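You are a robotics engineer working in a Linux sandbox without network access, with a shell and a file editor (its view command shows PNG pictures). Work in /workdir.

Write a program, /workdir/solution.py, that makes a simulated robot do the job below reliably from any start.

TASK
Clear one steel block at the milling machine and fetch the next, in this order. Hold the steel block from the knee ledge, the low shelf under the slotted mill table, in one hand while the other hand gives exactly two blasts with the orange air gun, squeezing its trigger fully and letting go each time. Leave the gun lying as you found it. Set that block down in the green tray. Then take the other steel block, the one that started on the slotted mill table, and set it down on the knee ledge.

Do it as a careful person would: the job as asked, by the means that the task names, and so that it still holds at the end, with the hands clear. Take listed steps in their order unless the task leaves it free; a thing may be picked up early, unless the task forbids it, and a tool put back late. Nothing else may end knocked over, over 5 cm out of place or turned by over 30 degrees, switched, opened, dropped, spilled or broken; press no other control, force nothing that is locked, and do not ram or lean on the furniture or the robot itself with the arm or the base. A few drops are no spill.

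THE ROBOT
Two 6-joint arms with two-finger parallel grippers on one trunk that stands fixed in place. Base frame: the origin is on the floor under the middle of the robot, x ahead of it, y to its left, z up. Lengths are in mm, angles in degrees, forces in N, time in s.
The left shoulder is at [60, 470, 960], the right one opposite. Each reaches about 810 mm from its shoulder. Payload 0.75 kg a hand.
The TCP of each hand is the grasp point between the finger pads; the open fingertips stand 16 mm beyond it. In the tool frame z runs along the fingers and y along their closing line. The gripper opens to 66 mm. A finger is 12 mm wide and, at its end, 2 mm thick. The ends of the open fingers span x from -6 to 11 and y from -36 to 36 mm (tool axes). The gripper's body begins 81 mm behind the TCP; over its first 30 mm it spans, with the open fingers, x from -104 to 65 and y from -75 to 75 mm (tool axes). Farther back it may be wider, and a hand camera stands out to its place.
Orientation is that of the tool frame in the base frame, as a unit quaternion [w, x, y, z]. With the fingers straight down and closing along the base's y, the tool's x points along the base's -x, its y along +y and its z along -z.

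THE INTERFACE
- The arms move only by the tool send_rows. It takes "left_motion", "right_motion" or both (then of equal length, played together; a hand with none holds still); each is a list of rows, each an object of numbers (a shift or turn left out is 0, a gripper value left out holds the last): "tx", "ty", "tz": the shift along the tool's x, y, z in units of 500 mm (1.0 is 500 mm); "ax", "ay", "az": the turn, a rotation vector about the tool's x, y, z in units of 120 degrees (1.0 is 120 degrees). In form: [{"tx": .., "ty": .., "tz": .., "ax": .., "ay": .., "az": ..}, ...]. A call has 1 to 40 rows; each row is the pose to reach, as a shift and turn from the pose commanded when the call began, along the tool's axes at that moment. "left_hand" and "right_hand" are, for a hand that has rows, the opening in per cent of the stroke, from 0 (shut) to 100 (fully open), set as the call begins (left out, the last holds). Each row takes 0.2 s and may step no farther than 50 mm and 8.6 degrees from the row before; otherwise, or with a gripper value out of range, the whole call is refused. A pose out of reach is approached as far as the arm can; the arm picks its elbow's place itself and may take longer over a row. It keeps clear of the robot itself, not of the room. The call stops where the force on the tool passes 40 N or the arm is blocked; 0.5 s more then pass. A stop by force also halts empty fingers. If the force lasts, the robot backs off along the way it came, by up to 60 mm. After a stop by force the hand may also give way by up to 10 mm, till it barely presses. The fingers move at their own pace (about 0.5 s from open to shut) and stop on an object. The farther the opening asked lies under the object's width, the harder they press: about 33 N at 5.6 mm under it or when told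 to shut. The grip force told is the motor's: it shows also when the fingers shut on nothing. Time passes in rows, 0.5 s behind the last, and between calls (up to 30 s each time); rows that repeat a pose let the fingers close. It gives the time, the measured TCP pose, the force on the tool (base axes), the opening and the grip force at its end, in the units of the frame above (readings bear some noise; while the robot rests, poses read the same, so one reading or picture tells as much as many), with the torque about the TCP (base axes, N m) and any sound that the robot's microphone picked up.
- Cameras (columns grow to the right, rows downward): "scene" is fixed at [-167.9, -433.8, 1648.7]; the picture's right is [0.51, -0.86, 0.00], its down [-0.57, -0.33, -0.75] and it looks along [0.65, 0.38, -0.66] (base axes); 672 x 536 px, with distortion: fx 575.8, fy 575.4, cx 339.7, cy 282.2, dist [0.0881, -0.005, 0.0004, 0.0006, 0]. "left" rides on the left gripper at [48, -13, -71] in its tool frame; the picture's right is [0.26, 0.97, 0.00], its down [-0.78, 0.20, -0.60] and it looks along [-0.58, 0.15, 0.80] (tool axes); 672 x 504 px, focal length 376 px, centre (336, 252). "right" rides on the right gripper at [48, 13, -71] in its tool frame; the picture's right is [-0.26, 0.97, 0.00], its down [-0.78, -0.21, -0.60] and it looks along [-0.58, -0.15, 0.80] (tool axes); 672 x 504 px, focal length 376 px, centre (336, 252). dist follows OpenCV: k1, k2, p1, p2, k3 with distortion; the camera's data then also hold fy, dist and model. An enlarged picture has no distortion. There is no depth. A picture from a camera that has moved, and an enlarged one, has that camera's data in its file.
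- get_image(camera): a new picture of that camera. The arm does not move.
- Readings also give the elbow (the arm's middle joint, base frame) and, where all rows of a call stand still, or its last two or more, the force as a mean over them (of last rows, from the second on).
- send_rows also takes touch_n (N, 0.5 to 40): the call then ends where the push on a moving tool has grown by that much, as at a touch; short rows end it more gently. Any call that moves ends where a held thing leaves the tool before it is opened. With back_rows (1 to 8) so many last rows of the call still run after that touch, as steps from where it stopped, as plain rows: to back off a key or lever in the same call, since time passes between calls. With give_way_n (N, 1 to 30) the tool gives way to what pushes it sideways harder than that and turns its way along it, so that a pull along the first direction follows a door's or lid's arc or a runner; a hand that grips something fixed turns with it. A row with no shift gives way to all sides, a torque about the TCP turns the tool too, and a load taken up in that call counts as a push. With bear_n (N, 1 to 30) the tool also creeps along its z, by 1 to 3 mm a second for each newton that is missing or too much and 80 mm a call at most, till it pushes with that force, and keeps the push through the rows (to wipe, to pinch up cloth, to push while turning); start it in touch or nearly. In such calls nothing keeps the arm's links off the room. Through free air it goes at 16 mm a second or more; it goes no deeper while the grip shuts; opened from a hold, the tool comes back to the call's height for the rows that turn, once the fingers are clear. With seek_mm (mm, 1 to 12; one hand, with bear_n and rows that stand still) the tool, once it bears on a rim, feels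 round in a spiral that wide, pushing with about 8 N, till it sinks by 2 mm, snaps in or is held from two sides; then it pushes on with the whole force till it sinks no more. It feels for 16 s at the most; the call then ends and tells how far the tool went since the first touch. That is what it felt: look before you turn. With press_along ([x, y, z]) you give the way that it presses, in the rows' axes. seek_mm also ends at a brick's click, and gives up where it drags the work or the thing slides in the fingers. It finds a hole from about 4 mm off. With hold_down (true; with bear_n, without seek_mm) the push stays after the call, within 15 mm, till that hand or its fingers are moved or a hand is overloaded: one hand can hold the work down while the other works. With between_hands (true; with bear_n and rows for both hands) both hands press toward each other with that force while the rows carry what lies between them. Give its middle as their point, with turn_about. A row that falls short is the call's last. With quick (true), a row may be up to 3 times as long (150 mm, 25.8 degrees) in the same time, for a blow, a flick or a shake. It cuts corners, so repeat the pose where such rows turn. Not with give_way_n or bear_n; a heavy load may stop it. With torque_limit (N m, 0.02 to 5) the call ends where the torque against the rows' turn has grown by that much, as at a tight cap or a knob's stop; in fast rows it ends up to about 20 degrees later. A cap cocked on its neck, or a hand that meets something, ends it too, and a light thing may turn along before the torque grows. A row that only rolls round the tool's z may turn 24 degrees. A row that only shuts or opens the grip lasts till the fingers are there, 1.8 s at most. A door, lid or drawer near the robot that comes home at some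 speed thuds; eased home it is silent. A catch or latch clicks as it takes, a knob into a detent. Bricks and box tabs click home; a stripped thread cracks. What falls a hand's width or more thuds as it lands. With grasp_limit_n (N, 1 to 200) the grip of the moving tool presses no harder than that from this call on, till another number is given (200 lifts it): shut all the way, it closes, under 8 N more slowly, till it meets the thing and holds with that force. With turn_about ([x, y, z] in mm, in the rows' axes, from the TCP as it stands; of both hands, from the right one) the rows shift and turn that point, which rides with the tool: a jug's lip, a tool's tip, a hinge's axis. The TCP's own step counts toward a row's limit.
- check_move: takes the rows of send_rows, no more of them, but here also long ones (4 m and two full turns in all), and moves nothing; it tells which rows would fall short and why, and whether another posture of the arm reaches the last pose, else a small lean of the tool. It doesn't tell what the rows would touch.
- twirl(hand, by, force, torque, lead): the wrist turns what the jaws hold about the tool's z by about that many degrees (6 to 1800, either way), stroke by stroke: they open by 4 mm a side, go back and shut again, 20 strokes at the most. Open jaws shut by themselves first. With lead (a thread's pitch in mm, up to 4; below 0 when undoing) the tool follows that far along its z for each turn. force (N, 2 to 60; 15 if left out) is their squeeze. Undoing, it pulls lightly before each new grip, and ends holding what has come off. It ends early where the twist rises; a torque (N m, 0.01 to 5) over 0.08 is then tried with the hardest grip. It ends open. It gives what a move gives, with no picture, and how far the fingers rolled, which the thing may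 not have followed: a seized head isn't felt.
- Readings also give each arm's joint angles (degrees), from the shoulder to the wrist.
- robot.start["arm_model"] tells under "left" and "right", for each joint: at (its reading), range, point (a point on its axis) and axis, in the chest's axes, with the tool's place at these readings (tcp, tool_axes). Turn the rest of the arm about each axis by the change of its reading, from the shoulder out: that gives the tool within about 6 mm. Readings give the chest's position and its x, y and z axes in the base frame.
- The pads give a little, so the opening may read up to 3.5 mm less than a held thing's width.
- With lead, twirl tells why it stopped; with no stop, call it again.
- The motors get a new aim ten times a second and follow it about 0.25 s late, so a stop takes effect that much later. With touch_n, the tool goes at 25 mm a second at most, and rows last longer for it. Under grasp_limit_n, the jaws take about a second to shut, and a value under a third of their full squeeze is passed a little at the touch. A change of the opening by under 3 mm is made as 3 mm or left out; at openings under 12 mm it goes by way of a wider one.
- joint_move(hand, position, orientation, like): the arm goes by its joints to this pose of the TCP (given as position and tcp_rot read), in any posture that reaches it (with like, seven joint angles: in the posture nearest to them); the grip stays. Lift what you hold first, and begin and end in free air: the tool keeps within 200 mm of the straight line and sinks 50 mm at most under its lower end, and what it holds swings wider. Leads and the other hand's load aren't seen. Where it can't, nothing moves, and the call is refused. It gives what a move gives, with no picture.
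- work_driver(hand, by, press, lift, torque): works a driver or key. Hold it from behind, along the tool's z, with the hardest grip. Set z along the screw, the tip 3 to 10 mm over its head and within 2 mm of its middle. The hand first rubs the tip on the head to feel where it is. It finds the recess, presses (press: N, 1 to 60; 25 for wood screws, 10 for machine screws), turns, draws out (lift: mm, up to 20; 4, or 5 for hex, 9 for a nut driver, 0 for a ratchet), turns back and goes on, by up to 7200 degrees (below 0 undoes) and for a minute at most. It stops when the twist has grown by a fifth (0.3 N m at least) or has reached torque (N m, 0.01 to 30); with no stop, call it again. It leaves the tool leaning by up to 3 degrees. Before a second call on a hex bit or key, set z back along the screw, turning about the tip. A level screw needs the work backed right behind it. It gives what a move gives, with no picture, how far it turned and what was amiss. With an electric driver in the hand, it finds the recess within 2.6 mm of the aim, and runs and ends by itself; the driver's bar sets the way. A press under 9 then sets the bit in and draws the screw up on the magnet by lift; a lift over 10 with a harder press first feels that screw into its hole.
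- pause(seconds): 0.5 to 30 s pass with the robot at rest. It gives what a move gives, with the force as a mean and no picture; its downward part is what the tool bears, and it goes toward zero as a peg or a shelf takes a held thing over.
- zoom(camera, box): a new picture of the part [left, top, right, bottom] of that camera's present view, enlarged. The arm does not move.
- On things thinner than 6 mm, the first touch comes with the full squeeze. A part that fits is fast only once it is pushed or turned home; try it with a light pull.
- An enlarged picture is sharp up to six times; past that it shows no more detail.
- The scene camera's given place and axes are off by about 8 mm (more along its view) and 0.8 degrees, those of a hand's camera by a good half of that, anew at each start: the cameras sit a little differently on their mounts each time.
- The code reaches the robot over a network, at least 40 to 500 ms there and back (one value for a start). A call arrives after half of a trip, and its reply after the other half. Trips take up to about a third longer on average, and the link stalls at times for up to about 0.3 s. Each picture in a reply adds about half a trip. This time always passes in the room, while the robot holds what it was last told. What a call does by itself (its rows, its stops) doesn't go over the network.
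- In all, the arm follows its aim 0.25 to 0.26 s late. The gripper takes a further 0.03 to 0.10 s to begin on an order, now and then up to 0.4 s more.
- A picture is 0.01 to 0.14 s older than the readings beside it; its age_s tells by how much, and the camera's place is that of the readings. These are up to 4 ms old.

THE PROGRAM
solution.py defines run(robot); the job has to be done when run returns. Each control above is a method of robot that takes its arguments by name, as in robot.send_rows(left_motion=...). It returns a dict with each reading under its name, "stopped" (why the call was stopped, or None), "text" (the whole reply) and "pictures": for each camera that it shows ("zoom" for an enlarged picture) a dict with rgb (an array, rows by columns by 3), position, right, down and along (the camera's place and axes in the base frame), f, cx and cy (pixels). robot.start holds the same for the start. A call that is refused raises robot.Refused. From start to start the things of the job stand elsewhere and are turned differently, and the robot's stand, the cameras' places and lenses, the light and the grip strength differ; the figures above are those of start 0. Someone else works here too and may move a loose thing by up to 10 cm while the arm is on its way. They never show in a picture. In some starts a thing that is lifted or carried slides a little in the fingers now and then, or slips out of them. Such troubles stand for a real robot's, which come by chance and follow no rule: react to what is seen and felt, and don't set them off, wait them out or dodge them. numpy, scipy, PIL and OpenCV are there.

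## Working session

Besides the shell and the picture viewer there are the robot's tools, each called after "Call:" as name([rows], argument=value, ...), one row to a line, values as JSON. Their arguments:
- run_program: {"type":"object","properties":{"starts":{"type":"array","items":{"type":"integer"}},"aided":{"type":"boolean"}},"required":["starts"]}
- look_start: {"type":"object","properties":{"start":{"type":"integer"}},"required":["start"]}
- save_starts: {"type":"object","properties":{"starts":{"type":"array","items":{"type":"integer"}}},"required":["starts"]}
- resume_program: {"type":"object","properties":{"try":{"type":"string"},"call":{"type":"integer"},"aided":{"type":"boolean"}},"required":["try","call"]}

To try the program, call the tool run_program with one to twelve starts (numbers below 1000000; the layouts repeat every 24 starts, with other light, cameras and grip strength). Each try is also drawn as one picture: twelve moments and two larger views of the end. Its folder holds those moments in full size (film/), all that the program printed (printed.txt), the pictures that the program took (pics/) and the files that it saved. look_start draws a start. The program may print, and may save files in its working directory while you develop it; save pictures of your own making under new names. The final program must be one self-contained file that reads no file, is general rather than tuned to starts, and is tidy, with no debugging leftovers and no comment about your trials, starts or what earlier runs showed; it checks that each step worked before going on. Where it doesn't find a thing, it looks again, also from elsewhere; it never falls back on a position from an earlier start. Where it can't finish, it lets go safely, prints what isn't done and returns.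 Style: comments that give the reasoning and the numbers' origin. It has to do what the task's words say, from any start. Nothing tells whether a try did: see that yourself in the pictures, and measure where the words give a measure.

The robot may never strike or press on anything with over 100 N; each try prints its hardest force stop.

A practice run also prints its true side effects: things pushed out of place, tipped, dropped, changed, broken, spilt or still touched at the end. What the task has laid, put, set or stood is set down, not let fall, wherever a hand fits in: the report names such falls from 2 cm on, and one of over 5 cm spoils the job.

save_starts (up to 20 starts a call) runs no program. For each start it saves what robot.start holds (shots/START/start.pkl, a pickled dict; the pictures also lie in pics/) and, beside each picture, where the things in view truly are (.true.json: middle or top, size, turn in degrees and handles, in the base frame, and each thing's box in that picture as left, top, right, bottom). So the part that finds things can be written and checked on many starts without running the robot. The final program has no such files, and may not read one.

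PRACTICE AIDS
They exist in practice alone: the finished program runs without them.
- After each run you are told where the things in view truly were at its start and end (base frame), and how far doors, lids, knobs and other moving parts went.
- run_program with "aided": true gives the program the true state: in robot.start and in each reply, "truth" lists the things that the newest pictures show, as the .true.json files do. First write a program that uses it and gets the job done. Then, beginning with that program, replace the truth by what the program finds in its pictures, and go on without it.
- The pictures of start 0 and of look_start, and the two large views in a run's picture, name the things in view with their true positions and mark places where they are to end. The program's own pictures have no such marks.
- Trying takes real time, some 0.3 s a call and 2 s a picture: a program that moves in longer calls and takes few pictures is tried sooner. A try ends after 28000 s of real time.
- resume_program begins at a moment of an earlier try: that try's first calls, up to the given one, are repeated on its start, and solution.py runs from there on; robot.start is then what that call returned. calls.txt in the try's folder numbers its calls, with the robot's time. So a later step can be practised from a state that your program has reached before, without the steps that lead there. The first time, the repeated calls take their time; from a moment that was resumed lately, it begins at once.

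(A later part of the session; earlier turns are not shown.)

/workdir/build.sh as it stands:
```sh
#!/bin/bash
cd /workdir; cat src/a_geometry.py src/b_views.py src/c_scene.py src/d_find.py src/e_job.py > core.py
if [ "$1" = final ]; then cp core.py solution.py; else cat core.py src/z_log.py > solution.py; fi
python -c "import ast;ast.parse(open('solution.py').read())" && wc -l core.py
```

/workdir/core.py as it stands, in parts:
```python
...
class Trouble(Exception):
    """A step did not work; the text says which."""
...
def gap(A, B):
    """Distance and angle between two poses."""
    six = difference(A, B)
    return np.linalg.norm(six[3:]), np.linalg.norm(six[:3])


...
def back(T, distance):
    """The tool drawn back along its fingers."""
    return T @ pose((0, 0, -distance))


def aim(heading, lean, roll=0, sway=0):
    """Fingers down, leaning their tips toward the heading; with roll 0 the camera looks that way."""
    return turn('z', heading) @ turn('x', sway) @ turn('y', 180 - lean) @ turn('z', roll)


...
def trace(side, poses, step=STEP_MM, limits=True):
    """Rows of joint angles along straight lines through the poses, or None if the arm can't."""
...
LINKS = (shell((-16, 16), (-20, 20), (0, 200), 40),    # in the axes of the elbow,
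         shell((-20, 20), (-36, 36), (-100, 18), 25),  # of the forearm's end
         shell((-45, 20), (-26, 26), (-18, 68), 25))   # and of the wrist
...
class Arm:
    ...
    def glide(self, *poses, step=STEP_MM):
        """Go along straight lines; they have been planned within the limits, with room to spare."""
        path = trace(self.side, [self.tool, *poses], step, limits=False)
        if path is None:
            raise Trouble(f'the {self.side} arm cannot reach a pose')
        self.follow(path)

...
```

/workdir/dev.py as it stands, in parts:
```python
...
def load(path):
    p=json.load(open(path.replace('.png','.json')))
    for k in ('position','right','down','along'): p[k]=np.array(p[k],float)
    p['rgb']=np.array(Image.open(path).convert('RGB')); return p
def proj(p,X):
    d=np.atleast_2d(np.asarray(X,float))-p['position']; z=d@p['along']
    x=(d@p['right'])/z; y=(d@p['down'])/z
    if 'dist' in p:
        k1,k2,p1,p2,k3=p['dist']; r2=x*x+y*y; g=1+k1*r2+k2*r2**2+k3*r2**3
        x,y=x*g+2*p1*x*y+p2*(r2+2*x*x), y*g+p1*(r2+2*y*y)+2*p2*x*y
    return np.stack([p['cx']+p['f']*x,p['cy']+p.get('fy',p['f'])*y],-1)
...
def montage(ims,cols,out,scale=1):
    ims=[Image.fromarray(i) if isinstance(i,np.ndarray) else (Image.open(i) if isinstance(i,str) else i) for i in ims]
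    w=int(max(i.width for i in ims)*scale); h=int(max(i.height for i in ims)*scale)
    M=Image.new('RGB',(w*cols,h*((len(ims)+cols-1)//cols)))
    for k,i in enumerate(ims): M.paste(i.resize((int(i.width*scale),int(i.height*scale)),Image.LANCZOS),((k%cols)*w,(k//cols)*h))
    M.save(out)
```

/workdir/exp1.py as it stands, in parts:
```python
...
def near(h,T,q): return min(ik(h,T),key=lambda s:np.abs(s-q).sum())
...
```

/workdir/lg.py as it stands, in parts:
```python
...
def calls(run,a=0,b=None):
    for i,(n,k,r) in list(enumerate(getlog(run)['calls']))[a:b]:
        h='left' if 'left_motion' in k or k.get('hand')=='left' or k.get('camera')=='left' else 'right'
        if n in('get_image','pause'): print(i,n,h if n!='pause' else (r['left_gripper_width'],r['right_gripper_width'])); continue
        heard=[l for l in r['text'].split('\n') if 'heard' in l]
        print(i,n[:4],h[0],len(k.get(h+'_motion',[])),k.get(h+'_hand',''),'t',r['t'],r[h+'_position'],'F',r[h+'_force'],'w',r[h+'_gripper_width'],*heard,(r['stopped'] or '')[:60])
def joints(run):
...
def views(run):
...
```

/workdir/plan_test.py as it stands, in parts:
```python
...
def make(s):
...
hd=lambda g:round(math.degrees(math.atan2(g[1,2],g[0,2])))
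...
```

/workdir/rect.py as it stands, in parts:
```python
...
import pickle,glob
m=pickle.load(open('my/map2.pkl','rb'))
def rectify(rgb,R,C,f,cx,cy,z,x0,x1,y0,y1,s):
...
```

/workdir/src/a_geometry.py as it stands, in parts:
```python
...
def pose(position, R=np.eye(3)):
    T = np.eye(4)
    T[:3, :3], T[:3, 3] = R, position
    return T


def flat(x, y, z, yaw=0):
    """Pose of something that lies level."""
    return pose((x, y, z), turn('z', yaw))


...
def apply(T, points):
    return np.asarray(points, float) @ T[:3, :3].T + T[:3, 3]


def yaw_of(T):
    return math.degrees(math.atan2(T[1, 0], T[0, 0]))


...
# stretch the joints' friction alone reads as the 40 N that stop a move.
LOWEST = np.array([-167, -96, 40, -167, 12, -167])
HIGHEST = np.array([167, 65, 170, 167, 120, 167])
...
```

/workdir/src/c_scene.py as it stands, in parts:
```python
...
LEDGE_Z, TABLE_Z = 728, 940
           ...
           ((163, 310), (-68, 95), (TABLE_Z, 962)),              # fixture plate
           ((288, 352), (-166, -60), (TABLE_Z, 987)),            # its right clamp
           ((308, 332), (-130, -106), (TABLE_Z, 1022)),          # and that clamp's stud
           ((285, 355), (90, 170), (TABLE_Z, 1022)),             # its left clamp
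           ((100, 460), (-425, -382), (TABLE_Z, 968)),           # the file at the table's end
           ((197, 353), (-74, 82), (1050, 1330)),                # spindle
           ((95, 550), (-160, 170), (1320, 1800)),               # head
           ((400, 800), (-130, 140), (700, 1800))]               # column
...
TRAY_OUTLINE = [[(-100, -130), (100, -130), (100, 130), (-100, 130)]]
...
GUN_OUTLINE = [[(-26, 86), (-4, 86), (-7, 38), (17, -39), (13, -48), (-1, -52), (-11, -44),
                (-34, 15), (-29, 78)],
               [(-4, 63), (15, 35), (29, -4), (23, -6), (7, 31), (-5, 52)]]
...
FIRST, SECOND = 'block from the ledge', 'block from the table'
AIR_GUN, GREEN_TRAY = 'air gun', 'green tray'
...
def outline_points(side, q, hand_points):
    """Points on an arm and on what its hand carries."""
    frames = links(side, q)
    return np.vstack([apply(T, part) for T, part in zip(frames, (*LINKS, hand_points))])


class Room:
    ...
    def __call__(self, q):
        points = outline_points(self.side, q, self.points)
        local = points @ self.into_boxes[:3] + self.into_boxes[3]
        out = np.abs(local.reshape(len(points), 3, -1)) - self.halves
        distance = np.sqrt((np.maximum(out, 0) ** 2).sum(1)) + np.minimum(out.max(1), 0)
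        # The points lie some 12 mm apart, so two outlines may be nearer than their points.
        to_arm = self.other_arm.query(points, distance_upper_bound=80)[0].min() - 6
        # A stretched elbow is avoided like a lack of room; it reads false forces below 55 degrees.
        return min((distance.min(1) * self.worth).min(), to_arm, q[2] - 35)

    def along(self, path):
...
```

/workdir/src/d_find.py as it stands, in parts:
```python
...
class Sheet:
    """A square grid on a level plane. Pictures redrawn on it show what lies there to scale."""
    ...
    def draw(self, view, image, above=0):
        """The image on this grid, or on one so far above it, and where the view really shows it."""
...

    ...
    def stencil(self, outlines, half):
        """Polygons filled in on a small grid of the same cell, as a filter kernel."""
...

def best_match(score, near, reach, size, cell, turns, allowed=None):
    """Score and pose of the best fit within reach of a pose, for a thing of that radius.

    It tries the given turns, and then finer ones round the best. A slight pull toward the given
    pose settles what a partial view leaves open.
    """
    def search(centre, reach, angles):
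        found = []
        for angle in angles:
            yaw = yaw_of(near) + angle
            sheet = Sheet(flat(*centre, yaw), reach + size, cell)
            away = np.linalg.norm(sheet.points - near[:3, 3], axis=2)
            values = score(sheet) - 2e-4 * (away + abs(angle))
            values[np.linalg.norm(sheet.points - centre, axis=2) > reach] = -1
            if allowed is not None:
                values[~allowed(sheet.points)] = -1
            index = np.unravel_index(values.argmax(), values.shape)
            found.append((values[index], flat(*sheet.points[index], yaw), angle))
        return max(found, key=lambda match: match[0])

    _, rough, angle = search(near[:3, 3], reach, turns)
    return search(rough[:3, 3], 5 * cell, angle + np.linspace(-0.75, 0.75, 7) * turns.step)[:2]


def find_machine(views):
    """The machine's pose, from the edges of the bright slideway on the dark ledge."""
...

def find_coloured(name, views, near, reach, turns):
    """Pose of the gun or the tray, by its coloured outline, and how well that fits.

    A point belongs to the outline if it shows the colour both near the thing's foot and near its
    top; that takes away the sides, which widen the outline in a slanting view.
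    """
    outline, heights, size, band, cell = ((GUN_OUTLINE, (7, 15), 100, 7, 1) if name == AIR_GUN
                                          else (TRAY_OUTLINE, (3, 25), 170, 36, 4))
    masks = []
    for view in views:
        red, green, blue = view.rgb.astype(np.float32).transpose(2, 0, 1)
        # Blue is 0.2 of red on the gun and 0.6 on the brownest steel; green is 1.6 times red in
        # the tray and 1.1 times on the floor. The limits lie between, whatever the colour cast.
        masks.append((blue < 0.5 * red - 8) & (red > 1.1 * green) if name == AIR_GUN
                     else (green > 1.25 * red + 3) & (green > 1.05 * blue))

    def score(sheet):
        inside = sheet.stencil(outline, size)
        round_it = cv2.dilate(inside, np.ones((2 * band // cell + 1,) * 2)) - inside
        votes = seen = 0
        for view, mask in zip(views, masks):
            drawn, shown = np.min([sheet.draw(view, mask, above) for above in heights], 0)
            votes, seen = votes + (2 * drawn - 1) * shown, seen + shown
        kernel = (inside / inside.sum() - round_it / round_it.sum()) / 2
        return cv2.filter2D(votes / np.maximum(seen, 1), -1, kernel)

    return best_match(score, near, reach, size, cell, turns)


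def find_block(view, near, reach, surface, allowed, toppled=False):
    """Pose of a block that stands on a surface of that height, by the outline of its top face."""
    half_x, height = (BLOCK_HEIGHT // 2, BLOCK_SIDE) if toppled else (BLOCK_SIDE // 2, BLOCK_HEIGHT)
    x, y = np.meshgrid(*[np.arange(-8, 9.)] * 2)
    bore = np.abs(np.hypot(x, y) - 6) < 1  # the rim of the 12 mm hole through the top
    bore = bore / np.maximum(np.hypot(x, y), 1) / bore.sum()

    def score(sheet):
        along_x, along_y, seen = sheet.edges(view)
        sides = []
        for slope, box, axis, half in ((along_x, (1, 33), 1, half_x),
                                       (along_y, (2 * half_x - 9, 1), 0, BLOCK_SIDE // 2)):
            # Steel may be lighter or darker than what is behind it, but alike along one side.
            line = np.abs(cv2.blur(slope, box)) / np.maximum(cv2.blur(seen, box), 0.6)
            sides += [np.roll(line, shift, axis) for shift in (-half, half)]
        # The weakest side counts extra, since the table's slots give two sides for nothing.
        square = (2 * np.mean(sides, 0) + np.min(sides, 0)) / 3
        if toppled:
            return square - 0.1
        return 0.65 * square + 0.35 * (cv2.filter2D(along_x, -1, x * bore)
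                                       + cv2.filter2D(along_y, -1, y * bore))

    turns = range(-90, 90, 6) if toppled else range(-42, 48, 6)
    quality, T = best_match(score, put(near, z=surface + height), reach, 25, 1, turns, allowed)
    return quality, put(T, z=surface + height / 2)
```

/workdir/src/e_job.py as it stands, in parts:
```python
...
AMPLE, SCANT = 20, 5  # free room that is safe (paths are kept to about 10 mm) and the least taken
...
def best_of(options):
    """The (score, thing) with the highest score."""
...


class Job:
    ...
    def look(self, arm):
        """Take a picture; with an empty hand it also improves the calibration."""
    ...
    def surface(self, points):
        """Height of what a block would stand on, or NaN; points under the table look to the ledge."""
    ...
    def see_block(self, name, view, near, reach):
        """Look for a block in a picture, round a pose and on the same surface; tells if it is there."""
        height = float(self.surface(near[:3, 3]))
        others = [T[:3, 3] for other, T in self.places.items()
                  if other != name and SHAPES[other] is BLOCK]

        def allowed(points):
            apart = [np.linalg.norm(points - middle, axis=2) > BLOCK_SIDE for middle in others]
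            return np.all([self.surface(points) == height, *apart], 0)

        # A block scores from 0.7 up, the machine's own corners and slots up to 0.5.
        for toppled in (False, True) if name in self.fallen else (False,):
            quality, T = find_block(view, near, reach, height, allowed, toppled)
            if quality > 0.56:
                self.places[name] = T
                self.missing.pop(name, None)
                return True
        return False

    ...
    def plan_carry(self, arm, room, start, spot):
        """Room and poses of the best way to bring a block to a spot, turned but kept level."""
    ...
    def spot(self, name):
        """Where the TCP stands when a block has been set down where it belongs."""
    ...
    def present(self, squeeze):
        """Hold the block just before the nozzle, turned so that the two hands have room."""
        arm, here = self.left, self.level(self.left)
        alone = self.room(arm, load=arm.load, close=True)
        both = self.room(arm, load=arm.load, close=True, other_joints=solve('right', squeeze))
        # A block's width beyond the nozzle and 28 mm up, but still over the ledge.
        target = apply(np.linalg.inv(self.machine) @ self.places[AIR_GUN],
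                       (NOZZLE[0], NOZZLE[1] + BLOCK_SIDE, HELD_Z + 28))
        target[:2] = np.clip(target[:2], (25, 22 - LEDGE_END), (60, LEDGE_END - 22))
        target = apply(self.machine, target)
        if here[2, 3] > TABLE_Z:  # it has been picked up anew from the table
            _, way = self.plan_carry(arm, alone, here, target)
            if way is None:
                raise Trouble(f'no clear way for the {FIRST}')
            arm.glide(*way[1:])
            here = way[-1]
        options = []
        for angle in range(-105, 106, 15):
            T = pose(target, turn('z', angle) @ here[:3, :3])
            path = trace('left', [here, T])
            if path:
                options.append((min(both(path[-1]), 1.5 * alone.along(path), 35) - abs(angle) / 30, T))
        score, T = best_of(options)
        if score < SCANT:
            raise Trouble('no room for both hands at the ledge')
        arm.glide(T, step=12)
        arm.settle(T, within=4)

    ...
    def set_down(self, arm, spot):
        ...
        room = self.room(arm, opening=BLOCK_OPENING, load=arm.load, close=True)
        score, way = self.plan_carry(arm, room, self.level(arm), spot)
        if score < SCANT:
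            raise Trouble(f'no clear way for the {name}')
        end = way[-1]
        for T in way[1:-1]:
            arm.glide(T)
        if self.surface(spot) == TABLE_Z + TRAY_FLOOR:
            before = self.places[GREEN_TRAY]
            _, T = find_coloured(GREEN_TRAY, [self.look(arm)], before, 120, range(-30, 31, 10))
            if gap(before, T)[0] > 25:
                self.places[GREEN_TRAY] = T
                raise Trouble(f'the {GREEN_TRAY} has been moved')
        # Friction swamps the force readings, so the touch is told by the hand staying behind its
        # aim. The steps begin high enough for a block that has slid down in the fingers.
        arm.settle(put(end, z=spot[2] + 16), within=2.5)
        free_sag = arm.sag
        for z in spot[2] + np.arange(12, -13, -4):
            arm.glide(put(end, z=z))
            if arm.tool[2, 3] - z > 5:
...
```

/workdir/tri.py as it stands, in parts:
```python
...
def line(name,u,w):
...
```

View /workdir/my/g4.png

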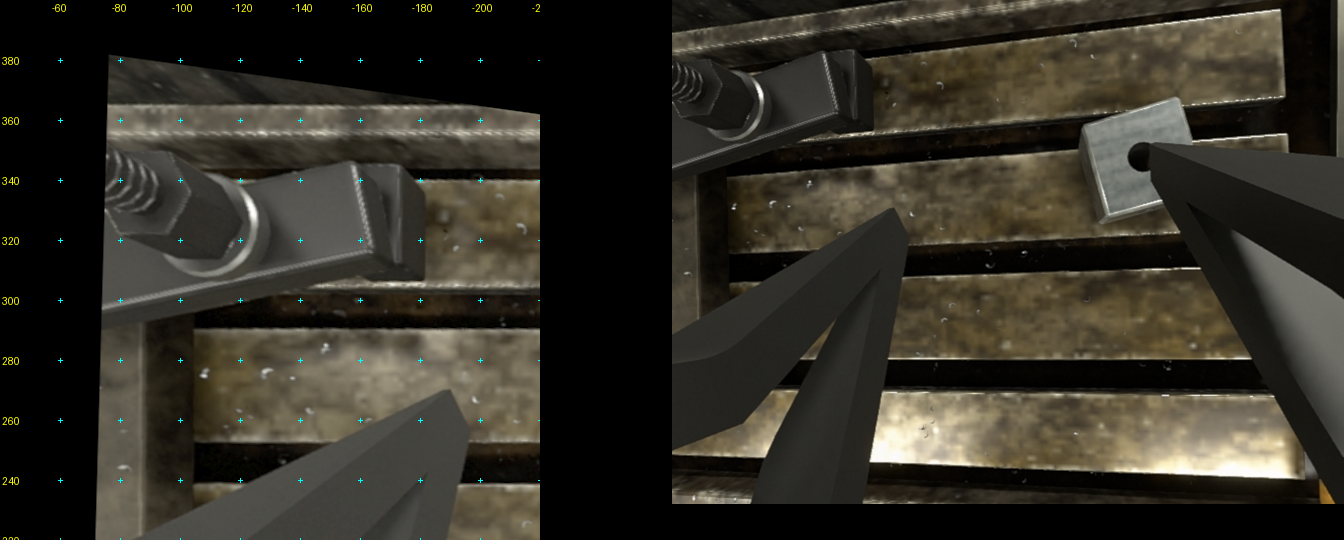

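```bash
cd /workdir && python - <<'E'
import re
def sub(f,a,b):
    s=open(f).read(); assert a in s,(f,a); open(f,'w').write(s.replace(a,b,1))
sub('src/c_scene.py',"""           ((288, 352), (-166, -60), (TABLE_Z, 987)),            # its right clamp
           ((308, 332), (-130, -106), (TABLE_Z, 1022)),          # and that clamp's stud
""","""           ((290, 335), (-100, -45), (TABLE_Z, 982)),            # its right clamp, which lies
           ((311, 356), (-168, -100), (TABLE_Z, 982)),           # aslant,
           ((311, 333), (-128, -106), (TABLE_Z, 1022)),          # and that clamp's stud
""")
sub('src/c_scene.py',"""        # A stretched elbow is avoided like a lack of room; it reads false forces below 55 degrees.
        return min((distance.min(1) * self.worth).min(), to_arm, q[2] - 35)
""","""        # A stretched elbow or wrist is avoided like a lack of room, from 55 and 25 degrees down.
        return min((distance.min(1) * self.worth).min(), to_arm, q[2] - 35, q[4] - 5)
""")
sub('src/a_geometry.py',"LOWEST = np.array([-167, -96, 40, -167, 12, -167])","LOWEST = np.array([-167, -96, 40, -167, 8, -167])")
s=open('src/d_find.py').read()
a=s.index('def find_coloured'); b=s.index('def find_block')
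s=s[:a]+'''def coloured(name, rgb):
    """Where a picture shows the colour of the gun or of the tray."""
    red, green, blue = cv2.GaussianBlur(rgb.astype(np.float32), (0, 0), 1).transpose(2, 0, 1)
    if name == AIR_GUN:  # blue is 0.2 of red on the gun, and 0.6 on the brownest steel
        return (blue < 0.5 * red - 8) & (red > 1.1 * green)
    # The tray is 0.18 greener than grey, all else up to 0.05. At least a quarter of a picture is
    # grey (the fingers are), which gives the camera's own colour cast.
    greenness = (green - 0.6 * red - 0.4 * blue) / (green + 15)
    return greenness > np.percentile(greenness, 25) + 0.08


def find_coloured(name, views, near, reach, turns, allowed=None, glimpse=False):
    """How well the coloured outline of the gun or the tray fits, and at which pose.

    A point belongs to the outline if it shows the colour both near the thing's foot and near its
    top; that takes away the sides, which widen the outline in a slanting view. For a glimpse of a
    small part only what is amiss counts, so that the given pose stands unless it is contradicted.
    """
    outline, heights, size, band, cell = ((GUN_OUTLINE, (7, 15), 100, 7, 1) if name == AIR_GUN
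                                          else (TRAY_OUTLINE, (3, 25), 170, 36, 4))
    masks = [coloured(name, view.rgb) for view in views]

    def score(sheet):
        inside = sheet.stencil(outline, size)
        round_it = cv2.dilate(inside, np.ones((2 * band // cell + 1,) * 2)) - inside
        votes = seen = 0
        for view, mask in zip(views, masks):
            drawn, shown = np.min([sheet.draw(view, mask, above) for above in heights], 0)
            votes, seen = votes + (2 * drawn - 1) * shown, seen + shown
        kernel = (inside / inside.sum() - round_it / round_it.sum()) / 2
        fit = cv2.filter2D(votes / np.maximum(seen, 1), -1, kernel)
        return fit - cv2.filter2D(np.minimum(seen, 1), -1, np.abs(kernel)) if glimpse else fit

    return best_match(score, near, reach, size, cell, turns, allowed)


'''+s[b:]
open('src/d_find.py','w').write(s)
E
./build.sh; cat > t3.py <<'E'
from lg import *
def P(r): return r[1][:3,3].round(1), round(yaw_of(r[1]),1), round(float(r[0]),2)
for r in ['007_start0','008_start1','008_start16','008_start23','008_start4']:
    V=views(r); M=find_machine(V[:12])[1]
    t=find_coloured(GREEN_TRAY,V[:12],M@flat(250,0,940),450,range(-90,90,10)); print(r,P(t),apply(np.linalg.inv(M),t[1][:3,3]).round(),P(find_coloured(AIR_GUN,V[:12],M@flat(45,0,728),170,range(-180,180,12))))
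    for k,v in enumerate(V):
        if v.side=='left' and v.load is not None:
            for d in ((0,0),(0,80),(0,-80),(60,0),(-60,0)):
                q=find_coloured(GREEN_TRAY,[v],flat(*d,0)@t[1],120,range(-30,31,10),glimpse=True)
                print('   ',k,d,v.camera[:3,3].round(),P(q))
E
python t3.py; python plan_test.py
```

```text
1181 core.py
007_start0 (array([564., 202., 940.]), 0.0, 0.85) [214. 280. 940.] (array([ 404., -166.,  728.]), 0.0, 0.66)
    14 (0, 0) [385.  74. 859.] (array([564., 202., 940.]), 0.0, 0.0)
    14 (0, 80) [385.  74. 859.] (array([564., 282., 940.]), 0.0, 0.0)
    14 (0, -80) [385.  74. 859.] (array([564., 122., 940.]), 0.0, 0.0)
    14 (60, 0) [385.  74. 859.] (array([624., 202., 940.]), 0.0, 0.0)
    14 (-60, 0) [385.  74. 859.] (array([504., 202., 940.]), 0.0, 0.0)
    22 (0, 0) [ 472.  218. 1101.] (array([560. , 201.8, 940. ]), 2.5, -0.02)
    22 (0, 80) [ 472.  218. 1101.] (array([682.9, 286.3, 940. ]), 2.5, -0.02)
    22 (0, -80) [ 472.  218. 1101.] (array([559.8, 201.8, 940. ]), 2.5, -0.03)
    22 (60, 0) [ 472.  218. 1101.] (array([688., 202., 940.]), 0.0, -0.01)
    22 (-60, 0) [ 472.  218. 1101.] (array([520., 202., 940.]), 0.0, -0.03)
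    23 (0, 0) [ 556.  219. 1100.] (array([564., 198., 940.]), 0.0, -0.04)
    23 (0, 80) [ 556.  219. 1100.] (array([452., 298., 940.]), 0.0, -0.05)
    23 (0, -80) [ 556.  219. 1100.] (array([607.2,  90.4, 940. ]), -12.5, -0.05)
    23 (60, 0) [ 556.  219. 1100.] (array([636., 198., 940.]), 0.0, -0.04)
    23 (-60, 0) [ 556.  219. 1100.] (array([448.2, 289.8, 940. ]), 2.5, -0.04)
008_start1 (array([558., 104., 940.]), 0.0, 0.81) [210. 280. 940.] (array([ 403., -263.,  728.]), 0.0, 0.74)
    17 (0, 0) [ 556.  121. 1096.] (array([558., 104., 940.]), 0.0, -0.03)
    17 (0, 80) [ 556.  121. 1096.] (array([468.9, 207.7, 940. ]), -5.0, -0.02)
    17 (0, -80) [ 556.  121. 1096.] (array([558., 104., 940.]), 0.0, -0.05)
    17 (60, 0) [ 556.  121. 1096.] (array([566., 104., 940.]), 0.0, -0.04)
    17 (-60, 0) [ 556.  121. 1096.] (array([431.8, 132.2, 940. ]), -22.5, -0.02)
    18 (0, 0) [ 517.  117. 1086.] (array([562., 104., 940.]), 0.0, -0.02)
    18 (0, 80) [ 517.  117. 1086.] (array([562., 104., 940.]), 0.0, -0.03)
    18 (0, -80) [ 517.  117. 1086.] (array([562.,  68., 940.]), 0.0, -0.03)
    18 (60, 0) [ 517.  117. 1086.] (array([618., 104., 940.]), 0.0, -0.01)
    18 (-60, 0) [ 517.  117. 1086.] (array([562., 104., 940.]), 0.0, -0.03)
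    19 (0, 0) [ 572.  132. 1100.] (array([455.1, 118.3, 940. ]), -7.5, -0.02)
    19 (0, 80) [ 572.  132. 1100.] (array([470., 204., 940.]), 0.0, -0.02)
    19 (0, -80) [ 572.  132. 1100.] (array([446.7,  35.6, 940. ]), -5.0, -0.02)
    19 (60, 0) [ 572.  132. 1100.] (array([558., 104., 940.]), 0.0, -0.04)
    19 (-60, 0) [ 572.  132. 1100.] (array([454.2, 107.8, 940. ]), -7.5, -0.01)
    20 (0, 0) [ 530.  115. 1088.] (array([562., 104., 940.]), 0.0, -0.02)
    20 (0, 80) [ 530.  115. 1088.] (array([562., 104., 940.]), 0.0, -0.04)
    20 (0, -80) [ 530.  115. 1088.] (array([562., 104., 940.]), 0.0, -0.04)
    20 (60, 0) [ 530.  115. 1088.] (array([626., 104., 940.]), 0.0, -0.02)
    20 (-60, 0) [ 530.  115. 1088.] (array([562., 104., 940.]), 0.0, -0.04)
    21 (0, 0) [ 564.  131. 1099.] (array([442.7, 112.2, 940. ]), -5.0, -0.02)
    21 (0, 80) [ 564.  131. 1099.] (array([462., 204., 940.]), 0.0, -0.02)
    21 (0, -80) [ 564.  131. 1099.] (array([434.7,  32.6, 940. ]), -2.5, -0.03)
    21 (60, 0) [ 564.  131. 1099.] (array([558., 104., 940.]), 0.0, -0.04)
    21 (-60, 0) [ 564.  131. 1099.] (array([442.3, 107.3, 940. ]), -5.0, -0.01)
    22 (0, 0) [ 522.  105. 1088.] (array([562., 104., 940.]), 0.0, -0.02)
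    22 (0, 80) [ 522.  105. 1088.] (array([562., 104., 940.]), 0.0, -0.03)
    22 (0, -80) [ 522.  105. 1088.] (array([562., 104., 940.]), 0.0, -0.03)
    22 (60, 0) [ 522.  105. 1088.] (array([618., 104., 940.]), 0.0, -0.01)
    22 (-60, 0) [ 522.  105. 1088.] (array([562., 104., 940.]), 0.0, -0.03)
008_start16 (array([564., 208., 940.]), 0.0, 0.81) [214. 280. 940.] (array([ 404., -161.,  728.]), 0.0, 0.73)
008_start23 (array([558., 208., 940.]), 0.0, 0.86) [210. 280. 940.] (array([ 403., -160.,  728.]), 0.0, 0.73)
008_start4 (array([566., 208., 940.]), 0.0, 0.85) [210. 280. 940.] (array([ 411., -162.,  728.]), 0.0, 0.73)
    17 (0, 0) [ 558.  230. 1096.] (array([482., 296., 940.]), 0.0, -0.02)
    17 (0, 80) [ 558.  230. 1096.] (array([482., 296., 940.]), 0.0, -0.02)
    17 (0, -80) [ 558.  230. 1096.] (array([432.2, 152.5, 940. ]), -12.5, -0.03)
    17 (60, 0) [ 558.  230. 1096.] (array([586., 204., 940.]), 0.0, -0.04)
    17 (-60, 0) [ 558.  230. 1096.] (array([447.8, 221.6, 940. ]), -15.0, -0.02)
    18 (0, 0) [ 526.  232. 1097.] (array([566., 208., 940.]), -2.5, -0.03)
    18 (0, 80) [ 526.  232. 1097.] (array([454., 296., 940.]), 0.0, -0.03)
    18 (0, -80) [ 526.  232. 1097.] (array([566., 204., 940.]), 0.0, -0.05)
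    18 (60, 0) [ 526.  232. 1097.] (array([638., 204., 940.]), -2.5, -0.03)
    18 (-60, 0) [ 526.  232. 1097.] (array([442.7, 287. , 940. ]), 5.0, -0.03)
    19 (0, 0) [ 492.  219. 1098.] (array([566., 208., 940.]), -2.5, -0.02)
    19 (0, 80) [ 492.  219. 1098.] (array([570., 208., 940.]), 0.0, -0.03)
    19 (0, -80) [ 492.  219. 1098.] (array([570., 204., 940.]), 0.0, -0.03)
    19 (60, 0) [ 492.  219. 1098.] (array([626., 208., 940.]), 0.0, -0.01)
    19 (-60, 0) [ 492.  219. 1098.] (array([566., 208., 940.]), -2.5, -0.03)
    20 (0, 0) [ 451.  200. 1097.] (array([566., 208., 940.]), -2.5, -0.01)
    20 (0, 80) [ 451.  200. 1097.] (array([659.5, 342. , 940. ]), 30.0, -0.03)
    20 (0, -80) [ 451.  200. 1097.] (array([566., 208., 940.]), -2.5, -0.03)
    20 (60, 0) [ 451.  200. 1097.] (array([574., 208., 940.]), 0.0, -0.02)
    20 (-60, 0) [ 451.  200. 1097.] (array([546., 208., 940.]), 0.0, -0.02)
0 [(14, 27, 'flip', 16, 20, 14, 0.2), (13, 33, 'norm', 25, 20, 13, 0.6)]
1 [(-13, 39, 'flip', 21, 20, -13, 0.1), 'no clear grasp for the block from the table']
2 [(-31, 45, 'flip', 13, 12, -16, 0.2), (15, 45, 'norm', 25, 18, 15, 0.2)]
3 [(14, 27, 'flip', 16, 20, -16, 0.2), (8, 39, 'flip', 26, 20, 8, 0.1)]
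4 [(-5, 45, 'flip', 19, 11, -5, 0.4), (3, 45, 'flip', 22, 20, 33, 0.9)]
5 [(-16, 39, 'flip', 21, 20, -16, 0.1), (2, 39, 'flip', 22, 18, 2, 1.3)]
6 [(-21, 20, 'flip', 26, 20, -6, 0.2), (9, 45, 'flip', 22, 20, 9, 0.4)]
7 [(16, 39, 'flip', 16, 17, 1, 0.1), (35, 39, 'norm', 26, 20, -25, 1.1)]
8 [(-2, 39, 'flip', 19, 20, -17, 0.2), (47, 27, 'flip', 30, 16, 62, 0.9)]
9 [(-3, 45, 'flip', 22, 20, -3, 0.1), (-31, 45, 'flip', 22, 20, 14, 0.1)]
10 [(-25, 45, 'flip', 17, 16, -10, 0.3), (-30, 45, 'flip', 31, 20, 15, 0.1)]
11 [(14, 27, 'flip', 16, 20, 14, 0.1), (7, 39, 'norm', 19, 20, 7, 0.4)]
12 [(-1, 39, 'flip', 26, 20, -1, 0.1), (-38, 39, 'flip', 33, 20, 7, 0.2)]
13 [(5, 33, 'flip', 22, 20, 5, 0.1), (-46, 45, 'flip', 31, 20, 14, 0.1)]
14 [(4, 45, 'flip', 31, 20, 4, 0.1), (-76, 39, 'flip', 33, 20, 14, 0.3)]
15 [(26, 33, 'flip', 22, 20, 26, 0.1), (-37, 39, 'flip', 33, 20, 8, 0.2)]
16 [(10, 39, 'flip', 20, 19, 10, 0.3), (-15, 45, 'flip', 12, 18, 15, 0.1)]
17 [(-23, 45, 'flip', 20, 19, -8, 0.3), (19, 39, 'norm', 25, 20, 19, 0.4)]
18 [(17, 33, 'flip', 22, 20, 17, 0.1), (-19, 45, 'flip', 22, 16, 11, 0.2)]
19 [(6, 39, 'flip', 20, 20, 6, 0.1), (-9, 39, 'flip', 33, 20, 6, 0.2)]
20 [(14, 39, 'flip', 19, 20, 14, 0.1), (10, 27, 'norm', 24, 20, 55, 0.2)]
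21 [(14, 27, 'flip', 16, 20, 14, 0.1), (72, 27, 'norm', 24, 20, 57, 0.8)]
22 [(11, 39, 'flip', 19, 20, 11, 0.2), (45, 33, 'norm', 25, 19, 45, 1.0)]
23 [(37, 45, 'flip', 12, 7, 37, 0.3), (-9, 27, 'flip', 14, 20, 21, 1.0)]
```

```bash
cd /workdir && cat > t3.py <<'E'
from lg import *
def P(r): return r[1][:2,3].round().astype(int).tolist(), round(yaw_of(r[1])), round(float(r[0]),2)
for r in ['007_start0','008_start1','008_start4']:
    V=views(r); M=find_machine(V[:12])[1]
    t=find_coloured(GREEN_TRAY,V[:12],M@flat(250,0,940),450,range(-90,90,10)); print(r,P(t))
    for k,v in enumerate(V):
        if v.side=='left' and v.load is not None and v.camera[2,3]>1000:
            o=[]
            for d in ((0,0),(0,80),(0,-80),(60,0),(-60,0)):
                o.append(P(find_coloured(GREEN_TRAY,[v],flat(*d,0)@t[1],120,range(-30,31,10))))
            print('   ',k,v.camera[:2,3].round(),*o)
            o=[]
            for d in ((0,0),(0,60),(0,100),(0,-60),(0,-100),(60,0),(100,0),(-60,0),(-100,0)):
                sh=Sheet(flat(*d,4)@t[1],70,4); dr,seen=sh.draw(v,coloured(GREEN_TRAY,v.rgb)); o.append((round(float((dr*seen).sum()/max(seen.sum(),1)),2),round(float(seen.mean()),2)))
            print('        ',*o)
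E
python t3.py
```

```text
007_start0 ([564, 202], 0, 0.85)
    22 [472. 218.] ([512, 202], -2, 0.12) ([508, 202], -2, 0.11) ([508, 202], -2, 0.11) ([512, 202], -2, 0.11) ([508, 202], -2, 0.13)
         (0.95, 0.27) (0.9, 0.26) (0.88, 0.21) (0.99, 0.34) (0.87, 0.41) (1.0, 0.06) (0.0, 0.0) (0.95, 0.27) (0.6, 0.2)
    23 [556. 219.] ([564, 202], -2, 0.11) ([564, 202], -2, 0.09) ([564, 198], 0, 0.09) ([568, 198], 2, 0.1) ([564, 198], 0, 0.1)
         (0.89, 0.26) (0.78, 0.26) (0.74, 0.21) (0.96, 0.42) (0.86, 0.55) (0.88, 0.28) (0.89, 0.27) (0.7, 0.24) (0.69, 0.25)
008_start1 ([558, 104], 0, 0.81)
    17 [556. 121.] ([558, 104], 0, 0.14) ([558, 104], 0, 0.12) ([558, 104], 0, 0.12) ([566, 104], 0, 0.13) ([550, 104], 0, 0.13)
         (0.96, 0.24) (0.84, 0.21) (0.8, 0.16) (0.97, 0.38) (0.77, 0.57) (0.9, 0.34) (0.9, 0.34) (1.0, 0.18) (1.0, 0.18)
    18 [517. 117.] ([562, 104], 0, 0.11) ([562, 104], 0, 0.1) ([562, 104], 0, 0.1) ([566, 104], 0, 0.1) ([562, 104], 0, 0.1)
         (0.97, 0.31) (0.96, 0.25) (0.95, 0.19) (0.98, 0.47) (0.89, 0.56) (0.97, 0.31) (0.96, 0.22) (0.49, 0.21) (0.38, 0.18)
    19 [572. 132.] ([558, 108], -2, 0.15) ([558, 108], -2, 0.14) ([558, 108], -2, 0.14) ([558, 108], -2, 0.14) ([558, 108], -2, 0.14)
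         (0.99, 0.18) (0.91, 0.22) (0.86, 0.14) (0.99, 0.22) (0.77, 0.27) (0.69, 0.34) (0.69, 0.35) (1.0, 0.2) (1.0, 0.2)
    20 [530. 115.] ([562, 104], 0, 0.11) ([562, 104], 0, 0.09) ([562, 104], 0, 0.09) ([562, 104], 0, 0.1) ([562, 104], 0, 0.1)
         (0.96, 0.3) (0.94, 0.27) (0.91, 0.2) (0.98, 0.42) (0.85, 0.5) (0.96, 0.31) (0.96, 0.28) (0.69, 0.18) (0.68, 0.18)
    21 [564. 131.] ([558, 104], 0, 0.14) ([558, 108], -2, 0.13) ([558, 104], 0, 0.13) ([558, 108], -2, 0.13) ([558, 108], -2, 0.13)
         (0.98, 0.18) (0.93, 0.21) (0.9, 0.15) (0.97, 0.24) (0.77, 0.32) (0.83, 0.35) (0.83, 0.35) (0.99, 0.2) (0.99, 0.2)
    22 [522. 105.] ([562, 104], 2, 0.12) ([562, 104], 2, 0.11) ([562, 104], 2, 0.11) ([562, 104], 2, 0.11) ([562, 104], 2, 0.11)
         (0.98, 0.31) (0.96, 0.24) (0.94, 0.18) (0.97, 0.41) (0.76, 0.56) (0.98, 0.31) (0.97, 0.24) (0.53, 0.22) (0.45, 0.19)
008_start4 ([566, 208], 0, 0.85)
    17 [558. 230.] ([566, 208], -2, 0.15) ([566, 208], -2, 0.13) ([566, 208], -2, 0.13) ([586, 208], -2, 0.14) ([566, 208], -2, 0.14)
         (0.98, 0.19) (0.91, 0.2) (0.87, 0.14) (0.97, 0.27) (0.77, 0.41) (0.88, 0.37) (0.88, 0.37) (1.0, 0.17) (1.0, 0.17)
    18 [526. 232.] ([566, 208], -2, 0.16) ([566, 208], -2, 0.14) ([566, 208], -2, 0.14) ([566, 208], -2, 0.14) ([566, 208], -2, 0.14)
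         (0.95, 0.26) (0.92, 0.24) (0.9, 0.2) (0.98, 0.39) (0.79, 0.58) (0.92, 0.35) (0.92, 0.35) (0.82, 0.18) (0.82, 0.18)
    19 [492. 219.] ([566, 208], 0, 0.19) ([566, 208], 0, 0.17) ([566, 208], 0, 0.17) ([566, 208], 0, 0.17) ([566, 208], 0, 0.17)
         (0.98, 0.37) (0.98, 0.37) (0.98, 0.28) (0.98, 0.48) (0.8, 0.61) (0.98, 0.37) (0.97, 0.26) (0.37, 0.17) (0.05, 0.19)
    20 [451. 200.] ([538, 208], 0, 0.16) ([538, 208], 0, 0.15) ([534, 204], 2, 0.15) ([538, 208], 0, 0.15) ([534, 204], 2, 0.16)
         (1.0, 0.42) (0.98, 0.34) (0.97, 0.25) (0.99, 0.57) (0.82, 0.66) (1.0, 0.3) (1.0, 0.09) (0.98, 0.29) (0.39, 0.21)
```

```bash
cd /workdir && python - <<'E'
def sub(f,a,b):
    s=open(f).read(); assert a in s,(f,a); open(f,'w').write(s.replace(a,b,1))
sub('src/d_find.py',", allowed=None, glimpse=False):",", allowed=None):")
sub('src/d_find.py',""" in a slanting view. For a glimpse of a
    small part only what is amiss counts, so that the given pose stands unless it is contradicted.
""",""" in a slanting view.
""")
sub('src/d_find.py',"""        fit = cv2.filter2D(votes / np.maximum(seen, 1), -1, kernel)
        return fit - cv2.filter2D(np.minimum(seen, 1), -1, np.abs(kernel)) if glimpse else fit
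""","""        return cv2.filter2D(votes / np.maximum(seen, 1), -1, kernel)
""")
E
./build.sh; cat > t5.py <<'E'
from plan_test import *
j=make(1); arm=j.right; name=SECOND
block=j.places[name]; print(apply(np.linalg.inv(j.machine),block[:3,3]),yaw_of(block))
room=j.room(arm,name,56,close=True)
def why(room,q):
    points=outline_points(room.side,q,room.points); local=points@room.into_boxes[:3]+room.into_boxes[3]
    out=np.abs(local.reshape(len(points),3,-1))-room.halves
    d=np.sqrt((np.maximum(out,0)**2).sum(1))+np.minimum(out.max(1),0); d=d*room.worth[:,None]
    i,b=np.unravel_index(d.argmin(),d.shape); n=sum(map(len,LINKS))
    return round(d.min()),'box',int(b-1),('link' if i<n else room.points[i-n].round().tolist())
for quarter,lean,roll in itertools.product(range(4),(10,20,27,33,39,45),(0,180)):
    g=block@pose((0,0,8),aim(90*quarter,lean,roll)); path=trace('right',[back(g,65),g])
    if path: print(hd(g),lean,roll,round(room.along(path)),path[-1].round(),why(room,path[-1]))
for s in range(24):
    j=make(s); print(s,apply(np.linalg.inv(j.machine),j.places[SECOND][:3,3])[:2],round(yaw_of(j.places[SECOND])),'A',apply(np.linalg.inv(j.machine),j.places[FIRST][:3,3])[:2],round(yaw_of(j.places[FIRST])))
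E
python t5.py
```

```text
1179 core.py
[ 283. -139.  958.] -175.0
5 20 0 -8 [17. 37. 55. -4. 68. 13.] (-8, 'box', 14, [-19.0, 75.0, -97.0])
5 27 0 -7 [17. 31. 66. -7. 56. 15.] (-7, 'box', 14, [-19.0, 75.0, -97.0])
5 27 180 -7 [  17.   31.   66.   -7.   56. -165.] (-7, 'box', 14, [19.0, -75.0, -97.0])
5 33 0 -6 [ 18.  28.  74. -10.  46.  17.] (-6, 'box', 14, [-19.0, 75.0, -97.0])
5 33 180 -6 [  18.   28.   74.  -10.   46. -163.] (-6, 'box', 14, [19.0, -75.0, -97.0])
5 39 0 -5 [ 18.  25.  81. -14.  36.  22.] (-3, 'box', 14, [-19.0, 75.0, -97.0])
5 39 180 -5 [  18.   25.   81.  -14.   36. -158.] (-3, 'box', 14, [19.0, -75.0, -97.0])
5 45 0 -4 [ 19.  23.  87. -21.  27.  29.] (2, 'box', 14, [-19.0, 75.0, -97.0])
5 45 180 -4 [  19.   23.   87.  -21.   27. -151.] (2, 'box', 14, [19.0, -75.0, -97.0])
0 [ 286. -300.] -77 A [ 42. 139.] -76
1 [ 283. -139.] -175 A [ 63. 145.] 77
2 [ 335. -290.] 105 A [ 75. 143.] 59
3 [ 243. -198.] -82 A [ 42. 139.] -76
4 [ 207. -209.] 3 A [ 93. 152.] 85
5 [ 205. -316.] -178 A [ 56. 145.] -16
6 [ 206. -164.] 9 A [ 28. 146.] -21
7 [ 273. -159.] -55 A [ 35. 149.] -74
8 [ 217. -204.] -43 A [ 67. 144.] 178
9 [ 275. -233.] 59 A [ 52. 153.] -93
10 [ 155. -188.] 150 A [ 74. 145.] 65
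11 [ 275. -317.] -173 A [ 42. 139.] -76
12 [ 155. -233.] -38 A [ 36. 146.] 179
13 [ 156. -201.] -46 A [ 61. 138.] -175
14 [ 150. -282.] 104 A [ 25. 149.] -176
15 [ 210. -225.] -127 A [ 38. 146.] -154
16 [ 311. -210.] 75 A [ 72. 150.] 10
17 [ 211. -182.] -161 A [ 56. 143.] -23
18 [ 343. -250.] -19 A [ 50. 145.] -73
19 [ 283. -303.] -99 A [ 69. 138.] 6
20 [ 284. -265.] -170 A [ 68. 147.] 14
21 [ 217. -162.] -18 A [ 42. 139.] -76
22 [ 218. -176.] -45 A [ 65. 147.] -79
23 [ 208. -335.] -9 A [ 73. 147.] 37
```

```bash
cd /workdir && cat > t4.py <<'E'
from lg import *
m=pickle.load(open('my/map2.pkl','rb'))
ims=[]
import glob
for s in (4,17,13,15):
    p=load(f'shots/{s}/pics/000_scene.png'); i=m['tags'].index((s,'scene'))
    R=m['R'][i]; p['right'],p['down'],p['along']=R.T; p['position']=m['C'][i]
    c=proj(p,[625,-70,1130])[0]; box=[int(c[0]-110),int(c[1]-110),int(c[0]+110),int(c[1]+110)]
    im=Image.fromarray((255*(p['rgb']/255)**0.6).astype(np.uint8)).crop(box).resize((660,660),Image.LANCZOS); d=ImageDraw.Draw(im)
    for z,r,col in ((1050,78,'red'),(1100,40,'cyan'),(1150,40,'cyan'),(1200,40,'cyan'),(1050,20,'yellow'),(1000,20,'yellow')):
        a=np.linspace(0,2*np.pi,40); u=(proj(p,np.c_[625+r*np.cos(a),-70+r*np.sin(a),z+0*a])-box[:2])*3
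        d.line([tuple(x) for x in u],fill=col)
    ims.append(im)
montage(ims,2,'my/g5.png',0.9)
E
python t4.py
```

```text
(no output)
```

View /workdir/my/g5.png

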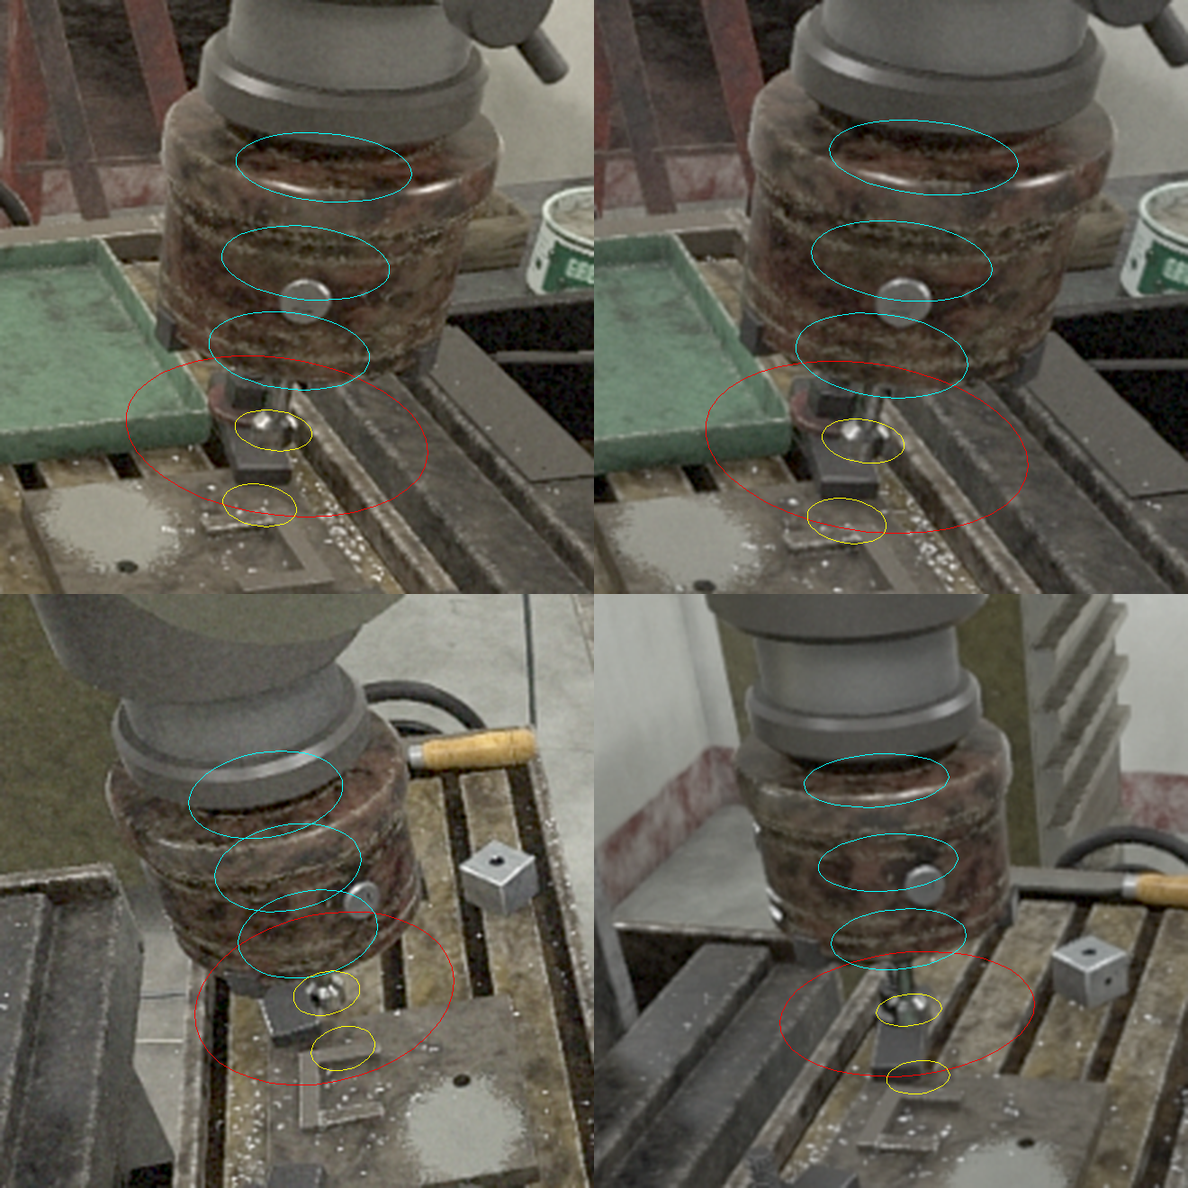

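```bash
cd /workdir && cat > ed.py <<'E'
def sub(f,a,b):
    f='src/'+f+'.py'; s=open(f).read(); assert s.count(a)==1,(f,s.count(a),a); open(f,'w').write(s.replace(a,b,1))
def between(f,a,b,new):
    f='src/'+f+'.py'; s=open(f).read(); i=s.index(a); j=s.index(b,i) if b else len(s); open(f,'w').write(s[:i]+new+s[j:])
E
python - <<'E'
from ed import *
sub('c_scene',"""           ((197, 353), (-74, 82), (1050, 1330)),                # spindle
""","""           ((197, 353), (-74, 82), (1100, 1330)),                # spindle with its cutter
           ((250, 300), (-21, 29), (1035, 1100)),                # and the cutter's stem
""")
sub('e_job',"""        height = float(self.surface(near[:3, 3]))
""","""        height = float(self.surface(near[:3, 3]))
        if math.isnan(height):
            return False
""")
sub('e_job',"""            before = self.places[GREEN_TRAY]
            _, T = find_coloured(GREEN_TRAY, [self.look(arm)], before, 120, range(-30, 31, 10))
            if gap(before, T)[0] > 25:
""","""            # So close by, a tenth of the tray shows; it scores about that much.
            before = self.places[GREEN_TRAY]
            quality, T = find_coloured(GREEN_TRAY, [self.look(arm)], before, 120, range(-30, 31, 10),
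                                       lambda points: self.surface(points) >= TABLE_Z)
            if quality < 0.03:
                raise Trouble(f'the {GREEN_TRAY} is not under the hand')
            if gap(before, T)[0] > 30:
""")
sub('e_job',"""        score, T = best_of(options)
        if score < SCANT:
            raise Trouble('no room for both hands at the ledge')
        arm.glide(T, step=12)
""","""        best = (SCANT, None)
        for score, T in sorted(options, key=lambda option: -option[0]):
            if score > best[0]:  # there has to be a way on to the tray, too
                onward, _ = self.plan_carry(arm, alone, T, self.spot(FIRST))
                best = best_of([best, (min(score, 1.5 * onward), T)])
        _, T = best
        if T is None:
            raise Trouble('no room for both hands at the ledge')
        arm.glide(T, step=12)
""")
E
./build.sh; python plan_test.py | sed -n '2p;5p;8p;17p;24p'
```

```text
1191 core.py
1 [(-13, 39, 'flip', 21, 20, -13, 0.1), 'no clear grasp for the block from the table']
4 [(-5, 45, 'flip', 19, 11, -5, 0.4), (3, 45, 'flip', 22, 20, 33, 0.8)]
7 [(16, 39, 'flip', 16, 17, 1, 0.1), (35, 39, 'norm', 26, 20, -25, 1.1)]
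16 [(10, 39, 'flip', 20, 19, 10, 0.3), (-15, 45, 'flip', 12, 18, 15, 0.1)]
23 [(37, 45, 'flip', 12, 7, 37, 0.3), (-9, 27, 'flip', 14, 20, 21, 1.0)]
```

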